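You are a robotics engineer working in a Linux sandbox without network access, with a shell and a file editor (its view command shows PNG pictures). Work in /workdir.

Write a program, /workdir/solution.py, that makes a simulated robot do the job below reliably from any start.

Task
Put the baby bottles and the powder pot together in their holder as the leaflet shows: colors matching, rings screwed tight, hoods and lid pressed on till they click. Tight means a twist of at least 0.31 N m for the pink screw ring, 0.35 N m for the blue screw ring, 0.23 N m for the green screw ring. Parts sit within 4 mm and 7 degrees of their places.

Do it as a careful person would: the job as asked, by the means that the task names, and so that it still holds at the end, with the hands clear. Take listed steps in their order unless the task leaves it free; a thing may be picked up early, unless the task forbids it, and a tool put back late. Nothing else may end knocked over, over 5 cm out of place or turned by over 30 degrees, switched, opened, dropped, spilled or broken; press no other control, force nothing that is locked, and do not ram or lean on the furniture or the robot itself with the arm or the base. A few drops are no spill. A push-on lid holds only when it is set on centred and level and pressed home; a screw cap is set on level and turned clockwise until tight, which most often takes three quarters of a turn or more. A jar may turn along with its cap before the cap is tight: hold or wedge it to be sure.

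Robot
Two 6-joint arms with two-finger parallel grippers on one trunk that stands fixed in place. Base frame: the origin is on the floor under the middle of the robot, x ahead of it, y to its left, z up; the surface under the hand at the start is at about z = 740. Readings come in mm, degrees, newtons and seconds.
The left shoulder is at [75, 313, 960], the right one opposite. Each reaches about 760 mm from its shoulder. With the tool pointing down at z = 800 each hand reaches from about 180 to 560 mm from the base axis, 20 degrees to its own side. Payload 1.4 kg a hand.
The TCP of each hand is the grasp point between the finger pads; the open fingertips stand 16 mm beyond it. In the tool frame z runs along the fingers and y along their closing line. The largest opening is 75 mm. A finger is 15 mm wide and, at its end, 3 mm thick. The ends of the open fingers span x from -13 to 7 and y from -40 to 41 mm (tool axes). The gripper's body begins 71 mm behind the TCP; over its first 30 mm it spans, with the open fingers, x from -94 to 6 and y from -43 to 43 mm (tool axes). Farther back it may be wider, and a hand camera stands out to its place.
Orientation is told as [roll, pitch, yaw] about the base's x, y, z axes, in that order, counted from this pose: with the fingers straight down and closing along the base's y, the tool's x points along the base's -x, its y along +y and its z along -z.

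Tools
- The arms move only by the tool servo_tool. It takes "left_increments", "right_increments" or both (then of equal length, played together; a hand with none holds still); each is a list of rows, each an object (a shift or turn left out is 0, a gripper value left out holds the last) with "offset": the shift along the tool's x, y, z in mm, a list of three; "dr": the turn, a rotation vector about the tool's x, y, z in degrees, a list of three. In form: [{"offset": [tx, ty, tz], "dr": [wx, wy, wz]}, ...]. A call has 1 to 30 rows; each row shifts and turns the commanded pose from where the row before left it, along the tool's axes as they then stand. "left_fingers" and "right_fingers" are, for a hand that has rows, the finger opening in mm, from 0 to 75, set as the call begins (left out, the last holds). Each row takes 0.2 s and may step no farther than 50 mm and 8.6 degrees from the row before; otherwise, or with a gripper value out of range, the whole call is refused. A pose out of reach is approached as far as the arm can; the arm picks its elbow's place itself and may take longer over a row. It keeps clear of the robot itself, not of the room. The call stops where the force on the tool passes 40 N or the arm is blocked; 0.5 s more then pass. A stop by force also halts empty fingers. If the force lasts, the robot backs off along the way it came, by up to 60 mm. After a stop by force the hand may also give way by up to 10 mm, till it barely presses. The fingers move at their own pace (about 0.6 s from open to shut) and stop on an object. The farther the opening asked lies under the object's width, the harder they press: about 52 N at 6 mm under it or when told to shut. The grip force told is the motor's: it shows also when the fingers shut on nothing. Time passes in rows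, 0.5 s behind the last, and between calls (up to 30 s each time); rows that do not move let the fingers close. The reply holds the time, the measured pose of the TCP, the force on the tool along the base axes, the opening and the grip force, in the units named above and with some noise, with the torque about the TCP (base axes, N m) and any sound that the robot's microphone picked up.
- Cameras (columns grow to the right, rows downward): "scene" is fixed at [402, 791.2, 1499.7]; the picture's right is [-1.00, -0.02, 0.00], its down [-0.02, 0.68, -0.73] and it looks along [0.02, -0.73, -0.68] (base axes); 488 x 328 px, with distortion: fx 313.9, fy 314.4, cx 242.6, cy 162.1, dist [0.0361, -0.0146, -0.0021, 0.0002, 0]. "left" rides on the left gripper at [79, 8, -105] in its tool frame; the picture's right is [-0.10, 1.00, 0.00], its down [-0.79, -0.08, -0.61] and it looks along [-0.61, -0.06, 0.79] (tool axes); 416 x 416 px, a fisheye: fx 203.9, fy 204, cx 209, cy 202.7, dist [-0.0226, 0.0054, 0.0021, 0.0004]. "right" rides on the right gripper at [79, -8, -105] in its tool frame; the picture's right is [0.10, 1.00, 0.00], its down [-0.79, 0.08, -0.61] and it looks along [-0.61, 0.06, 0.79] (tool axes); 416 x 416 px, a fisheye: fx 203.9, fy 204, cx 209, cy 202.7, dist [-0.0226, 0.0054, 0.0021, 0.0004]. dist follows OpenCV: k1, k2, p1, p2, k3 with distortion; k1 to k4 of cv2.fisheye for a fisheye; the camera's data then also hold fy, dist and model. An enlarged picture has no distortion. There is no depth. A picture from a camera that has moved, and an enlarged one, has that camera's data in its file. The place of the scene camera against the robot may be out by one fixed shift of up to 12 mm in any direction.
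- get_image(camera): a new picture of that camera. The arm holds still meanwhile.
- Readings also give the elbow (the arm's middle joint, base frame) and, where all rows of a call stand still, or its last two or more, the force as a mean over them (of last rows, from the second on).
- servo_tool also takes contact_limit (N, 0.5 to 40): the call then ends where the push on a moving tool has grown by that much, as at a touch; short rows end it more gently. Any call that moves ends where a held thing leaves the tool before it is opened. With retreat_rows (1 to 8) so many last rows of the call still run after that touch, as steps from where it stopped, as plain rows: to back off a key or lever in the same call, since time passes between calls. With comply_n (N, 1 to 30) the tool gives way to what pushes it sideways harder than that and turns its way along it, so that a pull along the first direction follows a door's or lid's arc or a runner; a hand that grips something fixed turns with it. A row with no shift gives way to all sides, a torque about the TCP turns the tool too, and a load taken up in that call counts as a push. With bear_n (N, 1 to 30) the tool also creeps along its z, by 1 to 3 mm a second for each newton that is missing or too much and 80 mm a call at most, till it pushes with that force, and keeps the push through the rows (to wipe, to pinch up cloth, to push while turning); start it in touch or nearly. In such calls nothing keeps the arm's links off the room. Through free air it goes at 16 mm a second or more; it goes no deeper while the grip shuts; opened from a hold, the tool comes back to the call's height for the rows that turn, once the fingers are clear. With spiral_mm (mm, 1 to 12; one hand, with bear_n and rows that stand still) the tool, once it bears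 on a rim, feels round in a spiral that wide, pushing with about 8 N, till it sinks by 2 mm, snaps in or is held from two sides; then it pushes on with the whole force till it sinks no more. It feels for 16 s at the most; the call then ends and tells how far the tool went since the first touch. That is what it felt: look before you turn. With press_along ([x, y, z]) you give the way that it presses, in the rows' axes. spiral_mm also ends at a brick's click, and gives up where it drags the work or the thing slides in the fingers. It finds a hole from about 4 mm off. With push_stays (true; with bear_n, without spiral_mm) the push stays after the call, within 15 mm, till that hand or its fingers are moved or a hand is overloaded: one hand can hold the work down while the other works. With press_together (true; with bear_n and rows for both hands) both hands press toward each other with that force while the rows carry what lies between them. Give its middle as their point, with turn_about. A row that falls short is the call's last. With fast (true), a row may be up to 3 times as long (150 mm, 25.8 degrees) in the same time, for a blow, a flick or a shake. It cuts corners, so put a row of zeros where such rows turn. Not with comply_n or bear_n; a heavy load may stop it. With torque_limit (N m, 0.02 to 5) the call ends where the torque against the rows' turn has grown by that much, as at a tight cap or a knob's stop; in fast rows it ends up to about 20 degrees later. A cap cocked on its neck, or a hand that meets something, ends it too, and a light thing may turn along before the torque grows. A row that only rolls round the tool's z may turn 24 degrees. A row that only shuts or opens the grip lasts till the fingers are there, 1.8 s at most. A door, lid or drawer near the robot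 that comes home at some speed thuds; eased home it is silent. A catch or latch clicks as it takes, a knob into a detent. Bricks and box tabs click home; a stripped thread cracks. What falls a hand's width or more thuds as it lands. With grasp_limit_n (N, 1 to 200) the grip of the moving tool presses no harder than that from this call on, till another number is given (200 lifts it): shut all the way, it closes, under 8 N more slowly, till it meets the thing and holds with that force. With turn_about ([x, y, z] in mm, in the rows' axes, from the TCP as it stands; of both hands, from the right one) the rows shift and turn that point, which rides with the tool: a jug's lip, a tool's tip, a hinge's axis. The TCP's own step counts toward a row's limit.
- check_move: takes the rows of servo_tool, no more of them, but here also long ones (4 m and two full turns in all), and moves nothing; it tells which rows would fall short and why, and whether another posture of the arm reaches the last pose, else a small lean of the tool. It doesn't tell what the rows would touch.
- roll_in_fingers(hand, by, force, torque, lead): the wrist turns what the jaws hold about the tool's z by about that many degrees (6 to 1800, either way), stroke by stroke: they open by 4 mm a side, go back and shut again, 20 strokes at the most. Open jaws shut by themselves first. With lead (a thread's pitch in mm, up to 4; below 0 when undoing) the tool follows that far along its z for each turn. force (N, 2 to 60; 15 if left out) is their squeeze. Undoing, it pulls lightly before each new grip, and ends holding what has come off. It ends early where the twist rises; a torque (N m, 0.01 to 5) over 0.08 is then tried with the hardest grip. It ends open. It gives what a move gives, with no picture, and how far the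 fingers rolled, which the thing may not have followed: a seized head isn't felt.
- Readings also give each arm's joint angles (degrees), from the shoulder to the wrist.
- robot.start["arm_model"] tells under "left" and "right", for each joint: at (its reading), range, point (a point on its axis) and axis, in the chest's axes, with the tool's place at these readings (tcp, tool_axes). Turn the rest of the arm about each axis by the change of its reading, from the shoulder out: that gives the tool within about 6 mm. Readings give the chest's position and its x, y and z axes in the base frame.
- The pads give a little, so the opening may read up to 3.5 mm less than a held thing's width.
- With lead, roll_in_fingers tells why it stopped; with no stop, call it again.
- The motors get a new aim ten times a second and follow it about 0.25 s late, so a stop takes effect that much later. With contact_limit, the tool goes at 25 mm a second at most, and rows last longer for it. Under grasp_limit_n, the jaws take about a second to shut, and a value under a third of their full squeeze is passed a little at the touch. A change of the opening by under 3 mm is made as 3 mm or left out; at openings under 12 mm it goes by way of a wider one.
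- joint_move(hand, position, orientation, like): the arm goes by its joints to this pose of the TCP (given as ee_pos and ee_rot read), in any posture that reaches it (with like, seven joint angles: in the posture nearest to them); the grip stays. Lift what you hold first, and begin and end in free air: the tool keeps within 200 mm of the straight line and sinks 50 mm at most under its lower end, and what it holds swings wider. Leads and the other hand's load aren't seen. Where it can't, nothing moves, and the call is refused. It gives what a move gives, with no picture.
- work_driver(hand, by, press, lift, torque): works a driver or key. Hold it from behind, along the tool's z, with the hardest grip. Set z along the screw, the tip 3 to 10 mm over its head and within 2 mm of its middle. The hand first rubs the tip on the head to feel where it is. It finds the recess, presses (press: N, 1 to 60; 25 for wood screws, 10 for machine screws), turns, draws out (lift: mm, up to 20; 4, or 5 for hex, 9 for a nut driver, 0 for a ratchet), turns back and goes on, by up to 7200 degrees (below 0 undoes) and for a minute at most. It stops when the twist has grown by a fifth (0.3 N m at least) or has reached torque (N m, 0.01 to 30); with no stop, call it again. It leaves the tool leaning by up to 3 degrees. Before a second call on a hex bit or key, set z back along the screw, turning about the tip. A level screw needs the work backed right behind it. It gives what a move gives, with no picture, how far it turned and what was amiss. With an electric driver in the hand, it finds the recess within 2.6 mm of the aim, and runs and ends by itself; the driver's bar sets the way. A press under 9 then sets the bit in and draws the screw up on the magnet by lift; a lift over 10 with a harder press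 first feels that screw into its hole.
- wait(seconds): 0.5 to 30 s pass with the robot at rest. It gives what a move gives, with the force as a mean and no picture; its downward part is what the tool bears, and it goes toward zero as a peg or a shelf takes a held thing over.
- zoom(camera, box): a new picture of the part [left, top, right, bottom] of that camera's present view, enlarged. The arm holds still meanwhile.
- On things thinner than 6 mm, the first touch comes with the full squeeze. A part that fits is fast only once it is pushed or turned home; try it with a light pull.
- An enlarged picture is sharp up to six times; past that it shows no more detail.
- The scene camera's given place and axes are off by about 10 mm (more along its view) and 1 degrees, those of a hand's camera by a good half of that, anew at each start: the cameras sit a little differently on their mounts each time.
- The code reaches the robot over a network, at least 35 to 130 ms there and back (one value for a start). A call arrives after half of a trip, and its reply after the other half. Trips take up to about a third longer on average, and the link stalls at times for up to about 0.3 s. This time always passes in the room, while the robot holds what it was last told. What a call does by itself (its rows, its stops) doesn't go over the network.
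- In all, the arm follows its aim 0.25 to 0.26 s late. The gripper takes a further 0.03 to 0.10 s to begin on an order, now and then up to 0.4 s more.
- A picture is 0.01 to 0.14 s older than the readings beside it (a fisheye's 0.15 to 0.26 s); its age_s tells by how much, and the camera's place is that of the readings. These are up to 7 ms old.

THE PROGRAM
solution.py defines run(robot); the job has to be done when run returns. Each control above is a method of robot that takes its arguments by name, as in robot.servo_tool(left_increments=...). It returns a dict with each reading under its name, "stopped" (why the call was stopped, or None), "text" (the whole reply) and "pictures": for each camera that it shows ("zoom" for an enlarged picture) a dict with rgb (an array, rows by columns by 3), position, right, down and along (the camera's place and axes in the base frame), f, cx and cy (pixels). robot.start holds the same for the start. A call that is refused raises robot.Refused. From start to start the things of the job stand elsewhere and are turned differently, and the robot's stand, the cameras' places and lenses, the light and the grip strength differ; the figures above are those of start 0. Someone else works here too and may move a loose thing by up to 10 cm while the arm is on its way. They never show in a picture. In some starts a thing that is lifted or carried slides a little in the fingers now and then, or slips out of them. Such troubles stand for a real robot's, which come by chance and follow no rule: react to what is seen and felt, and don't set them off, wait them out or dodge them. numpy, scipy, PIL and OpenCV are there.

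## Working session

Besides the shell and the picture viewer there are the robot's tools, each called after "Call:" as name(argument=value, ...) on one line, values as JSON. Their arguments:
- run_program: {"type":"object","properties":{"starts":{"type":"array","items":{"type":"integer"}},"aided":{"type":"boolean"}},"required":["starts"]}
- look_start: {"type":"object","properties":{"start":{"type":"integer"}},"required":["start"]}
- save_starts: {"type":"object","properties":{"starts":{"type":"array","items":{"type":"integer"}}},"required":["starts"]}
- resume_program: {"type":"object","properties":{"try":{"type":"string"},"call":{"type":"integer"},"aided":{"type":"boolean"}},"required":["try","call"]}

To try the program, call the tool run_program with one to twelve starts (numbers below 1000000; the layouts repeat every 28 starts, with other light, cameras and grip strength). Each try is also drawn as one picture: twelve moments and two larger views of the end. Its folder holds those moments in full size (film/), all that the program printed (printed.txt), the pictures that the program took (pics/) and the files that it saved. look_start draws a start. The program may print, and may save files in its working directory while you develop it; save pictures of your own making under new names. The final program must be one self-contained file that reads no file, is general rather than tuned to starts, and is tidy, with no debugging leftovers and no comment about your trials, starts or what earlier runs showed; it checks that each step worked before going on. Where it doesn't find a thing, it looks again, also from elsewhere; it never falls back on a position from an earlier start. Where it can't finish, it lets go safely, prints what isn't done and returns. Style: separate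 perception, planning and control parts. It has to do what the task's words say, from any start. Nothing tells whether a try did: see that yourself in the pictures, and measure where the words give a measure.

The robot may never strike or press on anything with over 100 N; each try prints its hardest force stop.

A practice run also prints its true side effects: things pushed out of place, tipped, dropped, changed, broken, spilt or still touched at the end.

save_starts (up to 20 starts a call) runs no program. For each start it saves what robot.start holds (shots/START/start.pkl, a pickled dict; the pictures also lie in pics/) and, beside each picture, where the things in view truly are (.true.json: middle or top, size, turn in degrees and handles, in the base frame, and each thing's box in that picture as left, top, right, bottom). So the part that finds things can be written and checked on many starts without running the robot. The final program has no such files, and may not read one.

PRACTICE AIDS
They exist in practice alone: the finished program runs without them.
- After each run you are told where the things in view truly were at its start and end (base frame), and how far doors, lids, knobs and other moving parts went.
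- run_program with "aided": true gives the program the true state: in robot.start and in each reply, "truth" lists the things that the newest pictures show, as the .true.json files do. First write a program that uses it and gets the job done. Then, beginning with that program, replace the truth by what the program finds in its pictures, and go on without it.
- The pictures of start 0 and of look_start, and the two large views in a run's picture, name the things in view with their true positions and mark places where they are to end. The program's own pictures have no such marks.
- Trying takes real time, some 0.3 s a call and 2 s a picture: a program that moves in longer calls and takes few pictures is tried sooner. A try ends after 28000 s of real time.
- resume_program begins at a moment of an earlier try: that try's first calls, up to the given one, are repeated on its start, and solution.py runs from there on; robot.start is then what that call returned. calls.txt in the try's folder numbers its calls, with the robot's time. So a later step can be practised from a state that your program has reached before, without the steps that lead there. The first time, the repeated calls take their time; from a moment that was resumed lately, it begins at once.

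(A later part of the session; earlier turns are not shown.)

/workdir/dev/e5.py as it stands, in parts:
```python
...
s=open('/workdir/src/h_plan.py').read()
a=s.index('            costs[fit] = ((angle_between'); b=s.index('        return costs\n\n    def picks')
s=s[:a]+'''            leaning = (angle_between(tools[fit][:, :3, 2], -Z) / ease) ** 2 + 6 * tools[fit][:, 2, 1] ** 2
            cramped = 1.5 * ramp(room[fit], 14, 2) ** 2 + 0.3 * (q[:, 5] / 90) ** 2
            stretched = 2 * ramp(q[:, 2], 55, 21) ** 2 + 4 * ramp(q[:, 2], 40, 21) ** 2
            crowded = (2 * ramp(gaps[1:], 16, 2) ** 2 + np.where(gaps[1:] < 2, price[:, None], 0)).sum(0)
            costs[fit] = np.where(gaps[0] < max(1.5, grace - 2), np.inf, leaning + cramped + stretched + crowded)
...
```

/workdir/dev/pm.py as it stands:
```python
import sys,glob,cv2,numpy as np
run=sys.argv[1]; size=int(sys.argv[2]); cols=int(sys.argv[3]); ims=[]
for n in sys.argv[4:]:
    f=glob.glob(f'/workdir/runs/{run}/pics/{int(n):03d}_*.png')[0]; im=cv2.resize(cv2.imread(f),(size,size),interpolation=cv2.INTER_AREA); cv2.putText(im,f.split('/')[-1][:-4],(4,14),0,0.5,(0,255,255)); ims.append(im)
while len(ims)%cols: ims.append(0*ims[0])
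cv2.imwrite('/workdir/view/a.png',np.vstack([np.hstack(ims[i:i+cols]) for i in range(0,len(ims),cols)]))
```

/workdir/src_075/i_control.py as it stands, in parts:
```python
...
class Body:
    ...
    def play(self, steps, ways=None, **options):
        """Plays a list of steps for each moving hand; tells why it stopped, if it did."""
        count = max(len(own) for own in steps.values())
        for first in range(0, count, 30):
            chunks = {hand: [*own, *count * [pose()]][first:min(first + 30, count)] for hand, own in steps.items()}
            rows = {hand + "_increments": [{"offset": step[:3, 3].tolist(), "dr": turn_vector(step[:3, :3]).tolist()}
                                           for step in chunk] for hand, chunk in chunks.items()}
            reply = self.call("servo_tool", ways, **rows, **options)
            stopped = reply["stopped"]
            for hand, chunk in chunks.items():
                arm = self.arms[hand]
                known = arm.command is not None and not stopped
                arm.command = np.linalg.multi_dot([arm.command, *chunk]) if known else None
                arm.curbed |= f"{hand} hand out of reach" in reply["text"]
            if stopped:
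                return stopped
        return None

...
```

View /workdir/view/a.png

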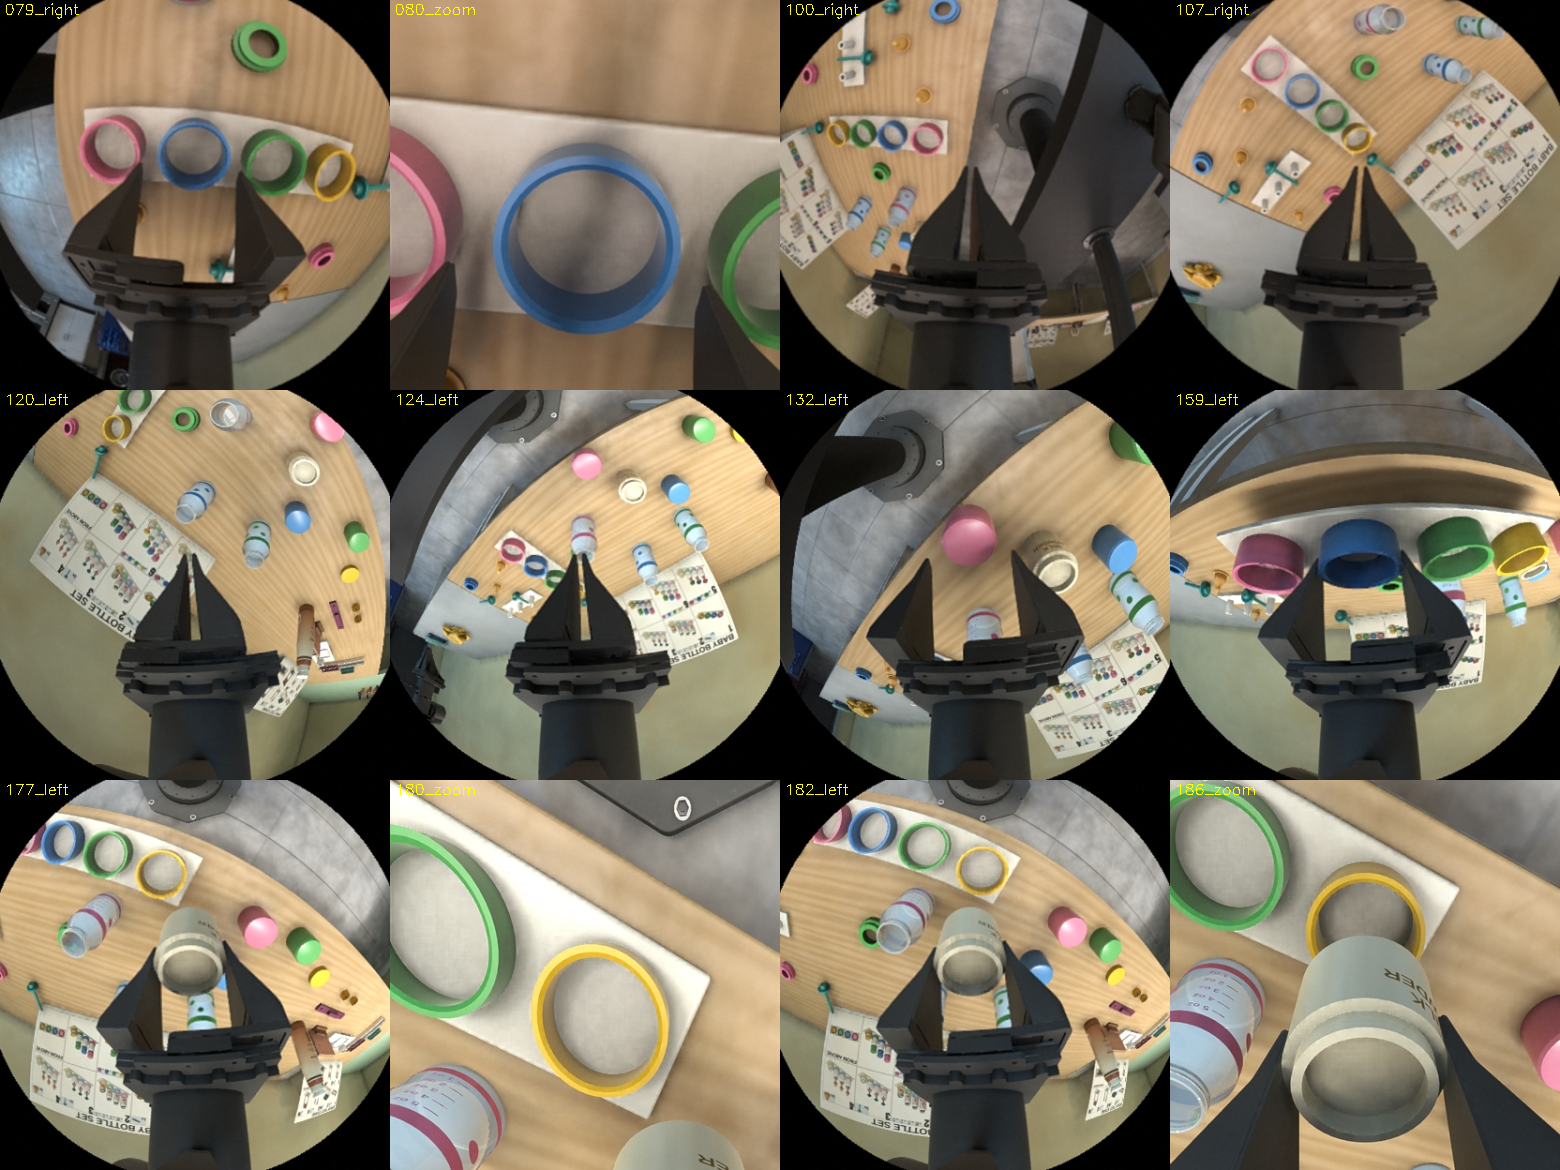

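```bash
cd /workdir; python3 dev/pm.py 076_start301 390 4 151 152 195 207 209 211 213 217 221 276 278 282
```

```text
(no output)
```

View /workdir/view/a.png

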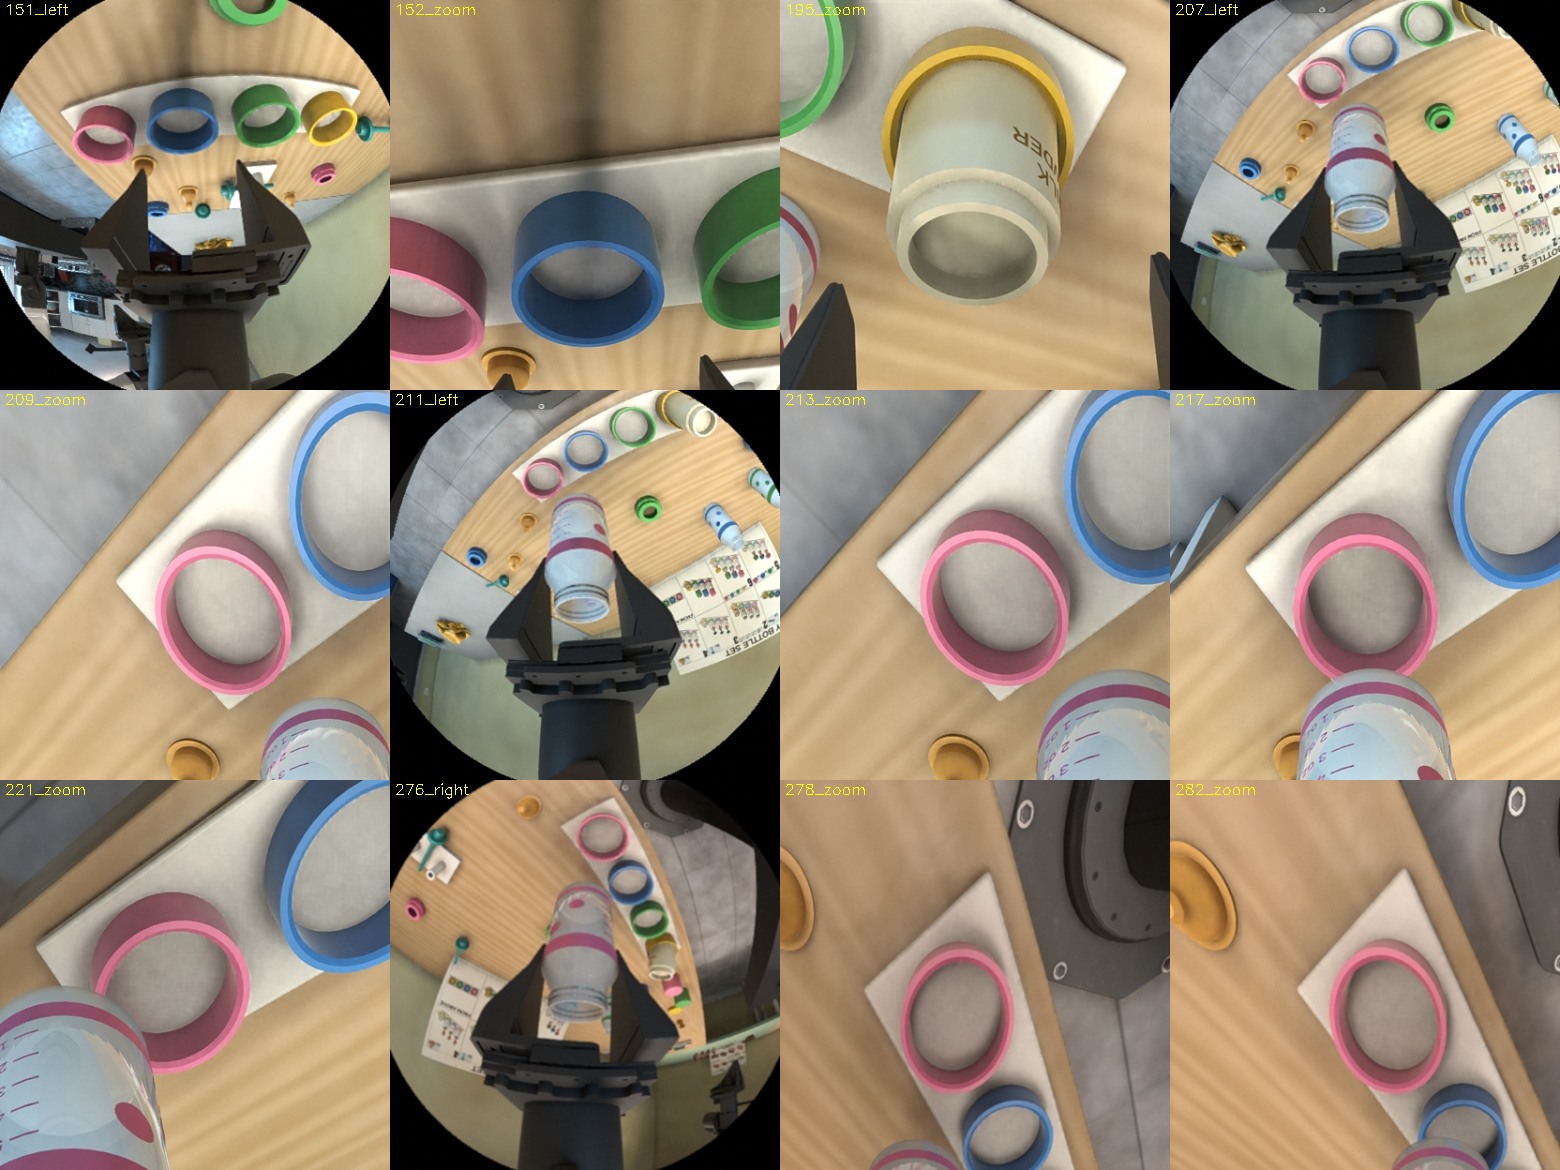

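```bash
cd /workdir; sed -n 100,211p src/e_search.py; ls runs/076_start304/pics | grep png | sort -n | tail -75 | sed 's/.png//;s/_zoom/z/;s/_left/l/;s/_right/r/' | tr '\n' ' '; echo; ls runs/076_start306/pics | grep png | sort -n | tail -55 | sed 's/.png//;s/_zoom/z/;s/_left/l/;s/_right/r/' | tr '\n' ' '
```

```text
        key = model.hand, terms.tobytes()
        if key not in known:
            model.adjust(terms)
            known[key] = model.tool(q, slack) @ model.mount * (hands == model.hand)[:, None, None]
        return known[key]

    def misfit(x, scale):
        terms, centres = x[:len(models) * size], spots + x[len(models) * size:].reshape(-1, 3)
        camera = sum(cameras(model, own) for model, own in zip(models, terms.reshape(-1, size)))
        expected = apply(inverse(camera), centres[owner][:, None])[:, 0]
        across = (unit(expected) - unit(seen)) * distance / (0.5 + 0.0015 * distance) / np.sqrt(doubt)
        deep = (length(expected)[:, None] / distance - 1) / (0.025 * doubt ** 2)
        misses = np.concatenate([across.ravel(), deep.ravel(), (centres[:, 2] - levels) / loose])
        return np.r_[np.sign(misses) * scale * np.sqrt(np.log1p((misses / scale) ** 2)), terms]

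    x = np.concatenate([model.terms for model in models] + [np.zeros(spots.size)])
    for scale in (10.0, 2.5):
        x = least_squares(misfit, x, args=(scale,), max_nfev=25, ftol=1e-4).x
        known.clear()
    for model, terms in zip(models, x[:len(models) * size].reshape(-1, size)):
        model.adjust(terms)
    for picture in pictures:
        picture.locate()
    return spots + x[len(models) * size:].reshape(-1, 3)


def gather(sightings, wanted, radius):
    """The best supported place for each wanted part, as lists of sightings; no two share a place."""
    centres = np.array([s.part.centre for s in sightings]).reshape(-1, 3)
    groups = []
    for seed, centre in zip(sightings, centres):
        near = [s for s, gap in zip(sightings, length(flat(centres - centre)))
                if gap < radius and (s.kind, s.colour) == (seed.kind, seed.colour)]
        groups.append(list({id(s.picture): s for s in sorted(near, key=lambda s: s.score)}.values()))
    groups.sort(key=lambda group: -sum(s.score ** 4 for s in group))
    tracks, missing, taken = [], list(wanted), []
    for group in groups:
        centre = np.median([s.part.centre for s in group], 0)
        if (group[0].kind, group[0].colour) in missing and all(length(flat(centre - t)) > 28 for t in taken):
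            missing.remove((group[0].kind, group[0].colour))
            tracks.append(group)
            taken.append(centre)
    return tracks


def merged(track, centre=None):
    """One part out of its sightings."""
    parts = [sighting.part for sighting in track]
    weights = np.array([s.score ** 4 / length(s.seen[:3, 3]) ** 2 for s in track])
    axes = np.array([part.axis for part in parts])
    leader = max(axes, key=lambda axis: weights[angle_between(axes, axis) < 20].sum())
    weights = weights * (angle_between(axes, leader) < 20)
    axis = unit(weights @ axes) if leader[2] < 0.9 else Z
    centre = weights @ np.array([part.centre for part in parts]) / weights.sum() if centre is None else centre
    return parts[0].at(pose(centre - parts[0].shape.centre[2] * axis, align(Z, axis)))


def holder_wells(middle, azimuth):
    return [Part("well", colour, resting_pose(middle + offset * direction(azimuth), azimuth, 0, PLATE))
            for colour, offset in zip(WELL_ORDER, WELL_OFFSETS)]


def holder_through(wells):
    """All wells of the holder, from two or more of them that agree; none if there are no such."""
    for count in (4, 3, 2):
        for some in itertools.combinations(wells, count):
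            offsets = np.array([WELL_OFFSETS[WELL_ORDER.index(well.colour)] for well in some])
            feet = np.array([flat(well.foot) for well in some])
            azimuth = heading((offsets - offsets.mean()) @ feet)
            middles = feet - np.outer(offsets, direction(azimuth))
            if np.ptp(offsets) > 0 and length(middles - middles.mean(0)).max() < 7:
                return holder_wells(middles.mean(0), azimuth)
    return []


def cross_check(pictures, parts, known=()):
    """Sightings of the parts in all the pictures that should show them."""
    sightings = [judge(picture, part, 5.0, [*known, *(p for p in parts if length(p.centre - part.centre) > 40)], 1.5)
                 for part in parts for picture in pictures
                 if length(part.centre - picture.eye) < 620 and picture.sees(part.centre)]
    return [sighting for sighting in sightings if sighting.score > 0.42]


def seek(pictures, wanted, known, fallen):
    """Those of the wanted parts on which two or more of the pictures agree."""
    sightings = [s for picture in pictures for s in detect(picture, wanted, known, True, fallen)]
    leads = [merged(track) for track in gather(sightings, 4 * wanted, 16.0)]
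    sightings = [sighting for lead in leads for sighting in cross_check(pictures, [lead], known)]
    return [merged(track) for track in gather(sightings, wanted, 16.0) if len(track) > 1]


def lacking(parts, stacks=STACKS):
    wanted = kit(stacks)
    for part in parts:
        wanted.remove((part.kind, part.colour))
    return wanted


def take_stock(pictures):
    """Calibrates the arms on the survey's pictures and tells where the parts are."""
    for model in {picture.model for picture in pictures}:
        model.tint = wood_tint([picture for picture in pictures if picture.model is model])
    sightings = [sighting for picture in pictures for sighting in detect(picture, KIT)]
    single = [item for item in KIT if KIT.count(item) == 1]
    for wanted, radius, least in ((single, 60.0, 0.55), (KIT, 20.0, 0.5)):
        tracks = gather([s for s in sightings if s.score > least], wanted, radius)
        calibrate(pictures, [track for track in tracks if len(track) > 1])
    leads = [merged(track) for track in gather(sightings, KIT + 2 * [("teat", "amber")], 16.0)]
    tracks = [track for track in gather(cross_check(pictures, leads), KIT, 16.0) if len(track) > 1]
    parts = [merged(track, centre) for track, centre in zip(tracks, calibrate(pictures, tracks))]
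    parts = holder_through([p for p in parts if p.kind == "well"]) + [p for p in parts if p.kind != "well"]
    return parts + seek(pictures, lacking(parts), parts, False)
860z 870l 871z 877l 878z 879z 881z 883z 894l 895z 901l 902z 903z 905z 908z 918l 919z 930l 931z 932z 934z 936z 946l 947z 948z 950z 952z 965z 968l 969z 980l 981z 988l 989z 990z 992z 994z 1006z 1009l 1010z 1023l 1024r 1026l 1027r 1029l 1030r 1032l 1033r 1035l 1036r 1038l 1039r 1041l 1042r 1044l 1045r 1047l 1048r 1050l 1051r 1054l 1055z 1062l 1063z 1064z 1066z 1068z 1079z 1082l 1083z 1089l 1090z 1091z 1093z 1095z 
723l 724z 725z 727z 729z 739z 743l 744z 781l 782z 787z 789z 794z 808l 809z 810z 812z 814z 822z 825l 826z 833l 834z 835z 837z 839z 853l 854z 861l 862z 863z 865z 867z 879l 880z 890l 891z 893z 895z 897z 910z 915r 916z 922r 923z 924z 926z 928z 942l 943z 952l 953z 954z 956z 958z 
```

```bash
cd /workdir; python3 dev/pm.py 076_start304 260 6 919 930 931 932 934 936 947 950 952 965 969 981 989 992 994 1006 1010 1055 1063 1066 1068 1079 1083 1095; cp view/a.png view/b.png; python3 dev/pm.py 076_start306 260 6 880 890 893 895 897 910 916 923 926 928 943 958; python3 -c "
import cv2,numpy as np
cv2.imwrite('view/a.png',np.vstack([cv2.imread('view/b.png'),cv2.imread('view/a.png')]))"
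```

```text
(no output)
```

View /workdir/view/a.png

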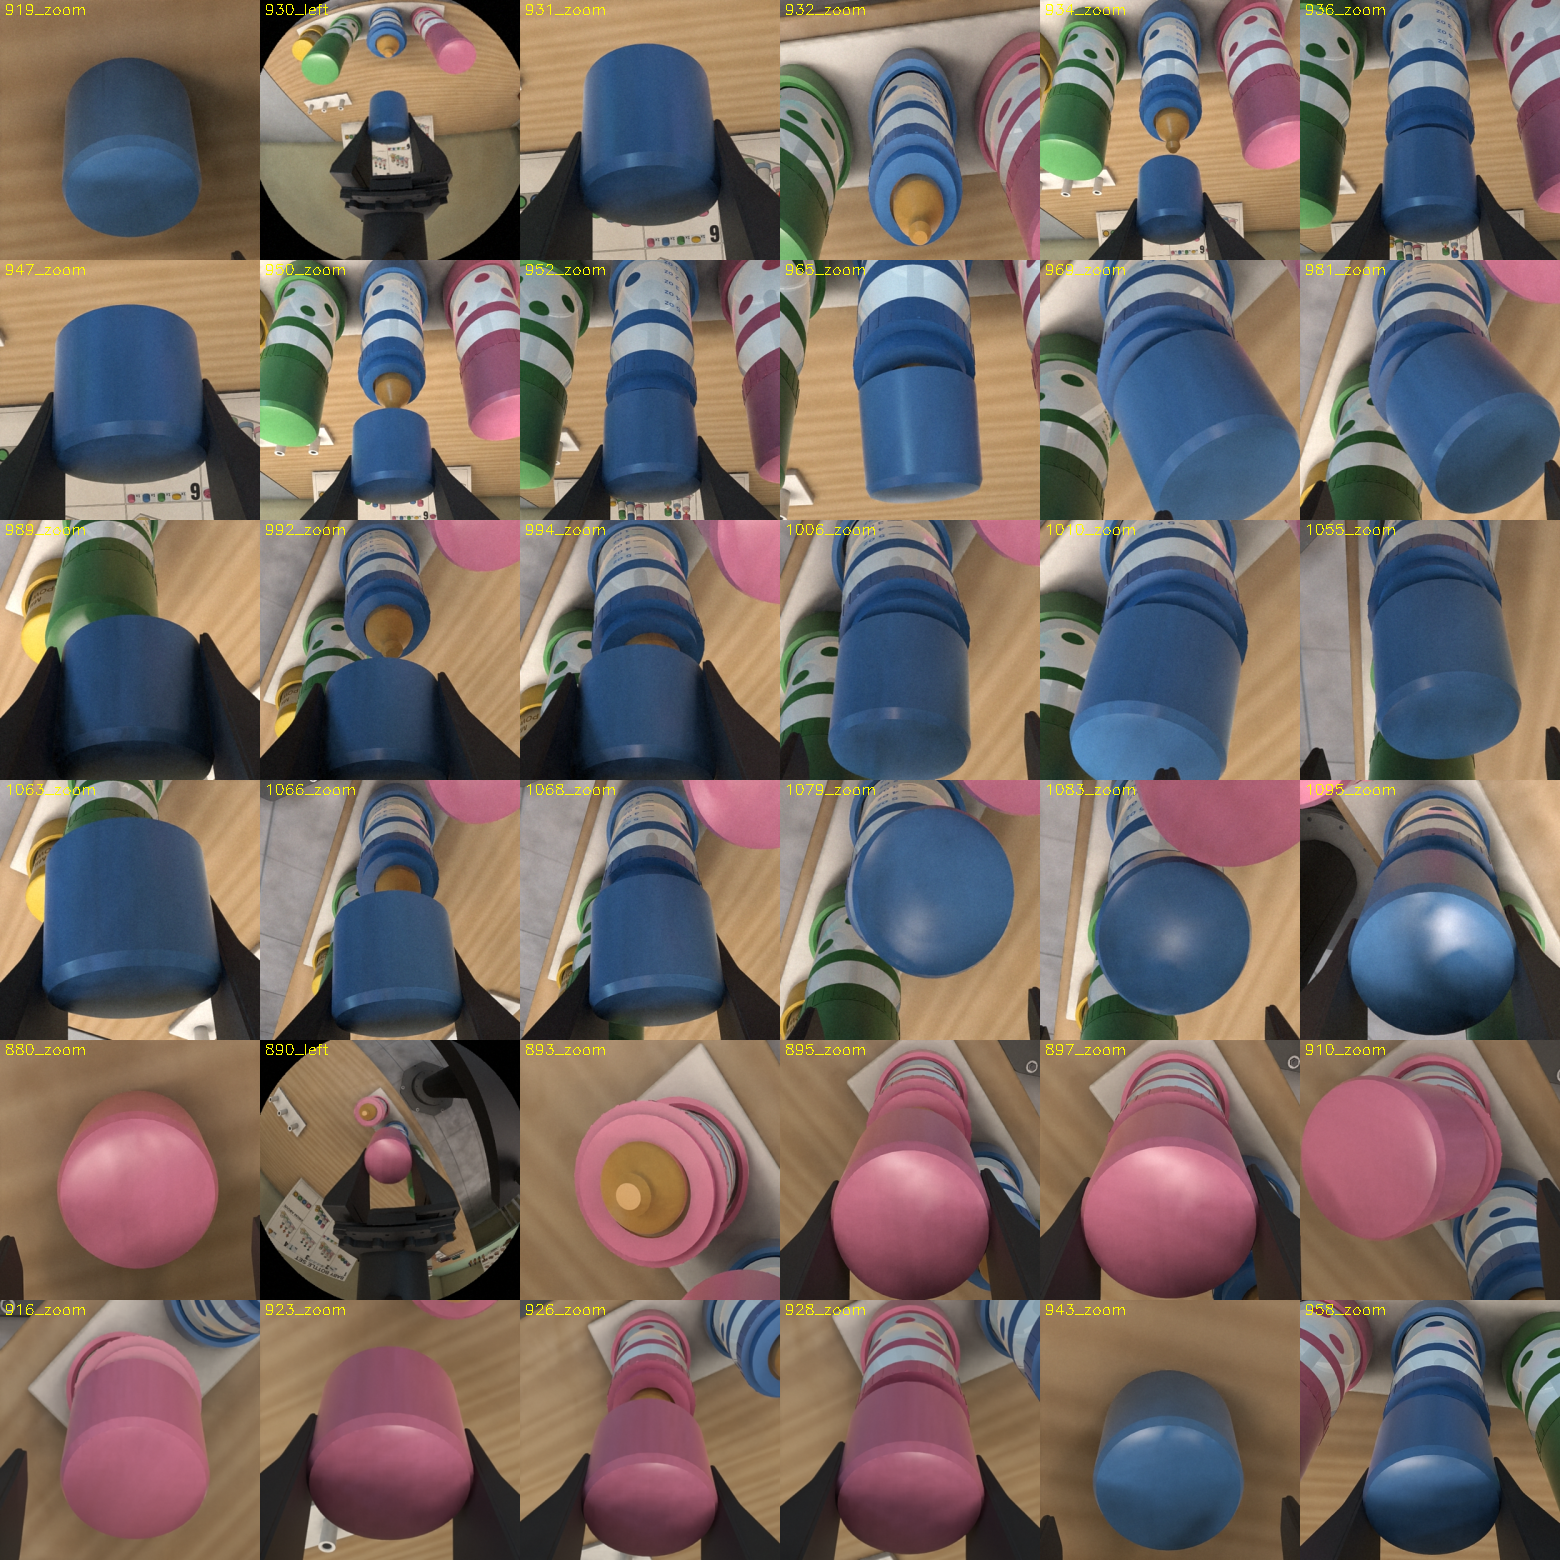

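```bash
cd /workdir; grep -c "press_home" runs/0{60,61,66,68,74,75}_start*/log.txt | grep -v ":0"; echo; grep -h "press ->" runs/0{60,61,66,68,74,75}_start*/log.txt | awk '{print $NF}' | sort | uniq -c; grep -l "press -> False" runs/0{60,61,66,68,74,75}_start*/log.txt; echo; cat runs/0{60,61,66,68,74,75,76}_start*/printed.txt | grep ": " | grep -v "^Not done" | sed -E 's/^(pink|blue|green|amber|teal|cream|yellow) //' | cut -c1-70 | sort | uniq -c | sort -rn; awk '$1>=838 && $1<=870' runs/076_start306/calls.txt | tr '\n' ';' | sed 's/servo_tool/sv/g'
```

```text
runs/061_start94/log.txt:1
runs/068_start116/log.txt:1

      3 False
    178 True
runs/061_start94/log.txt
runs/066_start111/log.txt
runs/068_start116/log.txt

     12 ring: there is no way to take it
      7 vent: the fingers did not get hold of it
      6 teat: there is no way to take it
      6 ring: the hand does not get to it
      4 hood: there is no way to take it
      4 bottle: the pink well is not where it was seen before
      3 withdraw: the left arm was stopped
      3 vent: it is not where it was seen before
      3 lid: there is no way to take it
      3 lid: it does not go into its place
      3 hood: it does not sit right
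      2 vent: there is no way to take it
      2 teat: the hand does not get to it
      2 teat: the fingers did not get hold of it
      2 teat: it is not where it was seen before
      2 ring: the fingers did not get hold of it
      2 pot: it slipped out of the fingers
      2 hood: it does not click
      2 bottle: the green well is not where it was seen before
      2 bottle: it slipped out of the fingers
      2 bottle: it does not sit right
      1 vent: the green bottle is not where it was seen before
      1 vent: it is out of reach
      1 teat: it slipped out of the fingers
      1 ring: it is not where it was seen before
      1 pot: the left arm was stopped
      1 pot: the hand does not get to it
      1 pot: it is not where it was seen before
      1 pot: it does not sit right
      1 lid: the yellow lid is not where it was seen before
      1 lid: the left arm was stopped
      1 lid: it does not sit right
      1 hood: there is no room to put it down
      1 holder: it slipped out of the fingers
      1 feeder: it slipped out of the fingers
      1 bottle: the left arm was stopped
      1 bottle: the hand does not get to it
      1 bottle: it is not where it was seen before
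838 1585.1 s zoom;839 1586.9 s sv;840 1588.5 s sv;841 1590.6 s sv;842 1592.5 s sv;843 1594.3 s sv;844 1596.2 s sv;845 1598.1 s sv;846 1599.9 s sv;847 1601.8 s sv;848 1603.7 s sv;849 1604.9 s sv;850 1606.6 s sv;851 1606.7 s zoom;852 1608.0 s joint_move;853 1612.3 s sv;854 1613.2 s joint_move;855 1616.4 s sv;856 1616.6 s get_image;857 1617.0 s zoom;858 1619.5 s sv;859 1621.7 s sv;860 1624.0 s sv;861 1625.6 s sv;862 1628.8 s sv;863 1628.9 s get_image;864 1629.4 s zoom;865 1629.6 s zoom;866 1631.6 s sv;867 1631.7 s zoom;868 1634.3 s sv;869 1634.5 s zoom;870 1636.2 s sv;
```

```bash
cd /workdir; for f in $(grep -l "slipped out" runs/*/log.txt); do echo "$f: $(grep -B4 -m1 'slipped out' $f | cut -c1-170 | grep -vE 'MISHAP' | tail -2 | sed -E 's/ +/ /g' | cut -c1-120 | tr '\n' '|')"; done | tail -14; for s in 300 305; do ls runs/076_start$s/pics | grep png | sort -n | sed 's/.png//;s/_zoom/z/;s/_left/l/;s/_right/r/' | tr '\n' ' ' | grep -oE "([0-9]+[lrz] ){4}([0-9]+l [0-9]+r ){10}([0-9]+[lrz] ){3}" | tail -n +2; done
```

```text
runs/037_start8/log.txt:  176.1 #103 . l 6 grasp_limit_n=40 left_fingers=0 T[426.7 186.1 826.4] yaw -20 lean 0 F [-0.02, -0.06, -0.19] M [0.0, -0| 177.6 #104 . l 5 T[425.9 186.6 886.7] yaw -20 lean -1 F [1.5, 0.0, -1.1] M [0.03, 0.02, 0.01] w 31.7 stopped in row 5 (|
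runs/038_start20/log.txt:  85.5 #46 sight_seat R green well@[ 390.6 -246.3 768. ]/0| 87.3 #47 . r 18 T[277.5 92.8 954.5] yaw 80 lean 6 F [-2.4, -3.6, -1.2] M [0.07, 0.01, 0.03] w 26.6 stopped in row 4 (ri|
runs/045_start4/log.txt: 1390.1 #760 . r 6 grasp_limit_n=59 right_fingers=0 T[484.7 -56.3 870.7] yaw 29 lean 17 F [-0.36, 0.33, 2.14] M [0.02, 0.|1392.6 #761 . r 6 T[485.3 -56.9 939.2] yaw 29 lean 17 F [-0.8, 0.2, 0.9] M [-0.01, -0.01, -0.01] w 0.0 stopped in row 6 |
runs/049_start7/log.txt: 1253.2 #918 . l 6 grasp_limit_n=40 left_fingers=0 T[446.6 357.7 816.1] yaw 9 lean -1 F [-0.7, -0.05, 0.75] M [-0.02, -0.|1256.2 #919 . l 5 T[447.8 356.1 877.6] yaw 9 lean -1 F [-0.1, -0.2, 0.4] M [0.01, 0.0, 0.0] w 0.0 stopped in row 5 (left|
runs/052_start3/log.txt:  227.1 #119 . l 6 grasp_limit_n=40 left_fingers=0 T[562.6 176.6 795. ] yaw -50 lean 8 F [0.37, -0.37, -0.1] M [0.04, 0.0| 230.0 #120 . l 5 T[562.3 174.3 847.2] yaw -50 lean 10 F [1.9, -1.0, 0.6] M [0.03, 0.0, -0.01] w 0.0 stopped in row 5 (l|
runs/054_start33/log.txt:  121.5 #67 relay L green bottle@[499.7 292. 820. ]/0| 124.1 #68 . l 16 T[402.1 62.6 961.1] yaw -60 lean 5 F [-1.0, 0.7, -0.4] M [-0.01, 0.02, -0.01] w 4.3 stopped in row 6 (|
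runs/054_start40/log.txt:  265.2 #149 . l 6 grasp_limit_n=40 left_fingers=0 T[360.4 467.8 818.6] yaw 30 lean 2 F [-0.11, 0.19, 1.04] M [0.04, 0.01| 266.9 #150 . l 5 T[361.3 467. 880.6] yaw 29 lean 2 F [2.4, 0.7, -0.6] M [-0.03, 0.04, 0.0] w 23.1 stopped in row 5 (lef|
runs/056_start43/log.txt:  314.9 #188 . l 6 grasp_limit_n=40 left_fingers=0.0 T[604.9 11.3 823.5] yaw -29 lean 37 F [-1.28, 0.57, 0.47] M [-0.02, | 317.8 #189 . l 5 T[604.5 13.2 881.4] yaw -29 lean 36 F [-2.4, 2.2, 0.7] M [-0.01, 0.0, -0.04] w 0.0 gf 12.8 stopped in |
runs/056_start67/log.txt:  213.2 #119 . l 6 grasp_limit_n=40 left_fingers=0.0 T[723.8 113.3 785.3] yaw -20 lean 58 F [1.06, -0.23, 0.09] M [0.01, | 215.2 #120 . l 5 T[722.2 114.6 834.6] yaw -19 lean 57 F [-1.7, 0.6, -0.3] M [-0.01, -0.03, 0.0] w 20.0 gf 0.1 stopped i|
runs/057_start44/log.txt:  796.1 #500 . l 6 T[333.2 121.5 888.6] yaw -9 lean 0 F [-0.4, -0.4, 0.3] M [0.01, 0.01, 0.0] w 28.9 gf 0.0 thud | 798.0 #501 . l 6 grasp_limit_n=8 left_fingers=22.0 T[332.9 121.5 887.9] yaw -9 lean 0 F [-0.52, 0.16, 0.23] M [-0.02, 0|
runs/057_start68/log.txt: 1223.8 #740 SLIDE False lean 7 q3 72 w 22.4 23.8 gf 0.9 | d[6 4] tilt 1/0 z875 | d[ 1 82] tilt 0/0 z865|1223.8 #740 lower_on -> ([373.4 -14.5 868.9], False) |
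runs/060_start86/log.txt:  247.1 #153 . l 6 grasp_limit_n=40 left_fingers=0.0 T[364.4 175.4 821.3] yaw -30 lean 0 F [-0.54, -0.02, 2.32] M [-0.05,| 248.6 #154 . l 5 T[363.6 175.4 884.5] yaw -30 lean 0 F [-0.5, -0.2, -1.2] M [-0.01, -0.04, 0.02] w 38.2 gf 0.0 stopped |
runs/061_start101/log.txt:  183.5 #101 . l 6 grasp_limit_n=40 left_fingers=0.0 T[699.5 260.5 788.3] yaw 0 lean 45 F [-1.59, 0.26, 1.08] M [0.02, 0.| 186.4 #102 . l 5 T[697.2 259.3 841.2] yaw 0 lean 44 F [-4.4, 0.7, 0.6] M [0.01, 0.0, 0.04] w 3.0 gf 0.1 stopped in row |
runs/068_start124/log.txt:  179.9 #101 . l 6 grasp_limit_n=40 left_fingers=0.0 T[472.2 103. 788.1] yaw 0 lean 10 F [0.65, 0.07, 2.06] M [-0.02, 0.0| 181.5 #102 . l 5 T[472.6 101.5 837.4] yaw 0 lean 10 F [2.6, -1.1, -1.2] M [0.03, -0.03, -0.01] w 30.2 gf 0.0 stopped in|
304z 316z 320r 321z 327l 328r 330l 331r 333l 334r 336l 337r 339l 340r 343l 344r 346l 347r 349l 350r 352l 353r 355l 356r 360r 361z 372r 
713r 714z 751r 752z 764l 765r 767l 768r 770l 771r 774l 775r 777l 778r 780l 781r 783l 784r 786l 787r 789l 790r 792l 793r 796r 797z 803r 
322z 325z 328r 329z 335l 336r 339l 340r 342l 343r 345l 346r 348l 349r 351l 352r 354l 355r 357l 358r 360l 361r 364l 365r 368r 369z 381r 
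```

```bash
cd /workdir; python3 dev/pm.py 076_start300 390 4 320 321 360 361; cp view/a.png view/b.png; python3 dev/pm.py 076_start305 390 4 328 329 368 369; cp view/a.png view/c.png; ls runs/076_start307/pics | grep png | sort -n | sed 's/.png//;s/_zoom/z/;s/_left/l/;s/_right/r/' | tr '\n' ' ' | grep -oE "([0-9]+[lrz] ){2}([0-9]+l [0-9]+r ){10}([0-9]+[lrz] ){2}" | tail -n 1 | sed 's/[lrz]//g' | awk '{print $1,$2,$(NF-1),$NF}' | xargs python3 dev/pm.py 076_start307 390 4;  python3 -c "
import cv2,numpy as np
cv2.imwrite('view/a.png',np.vstack([cv2.imread('view/%s.png'%x) for x in 'bca']))"
```

```text
(no output)
```

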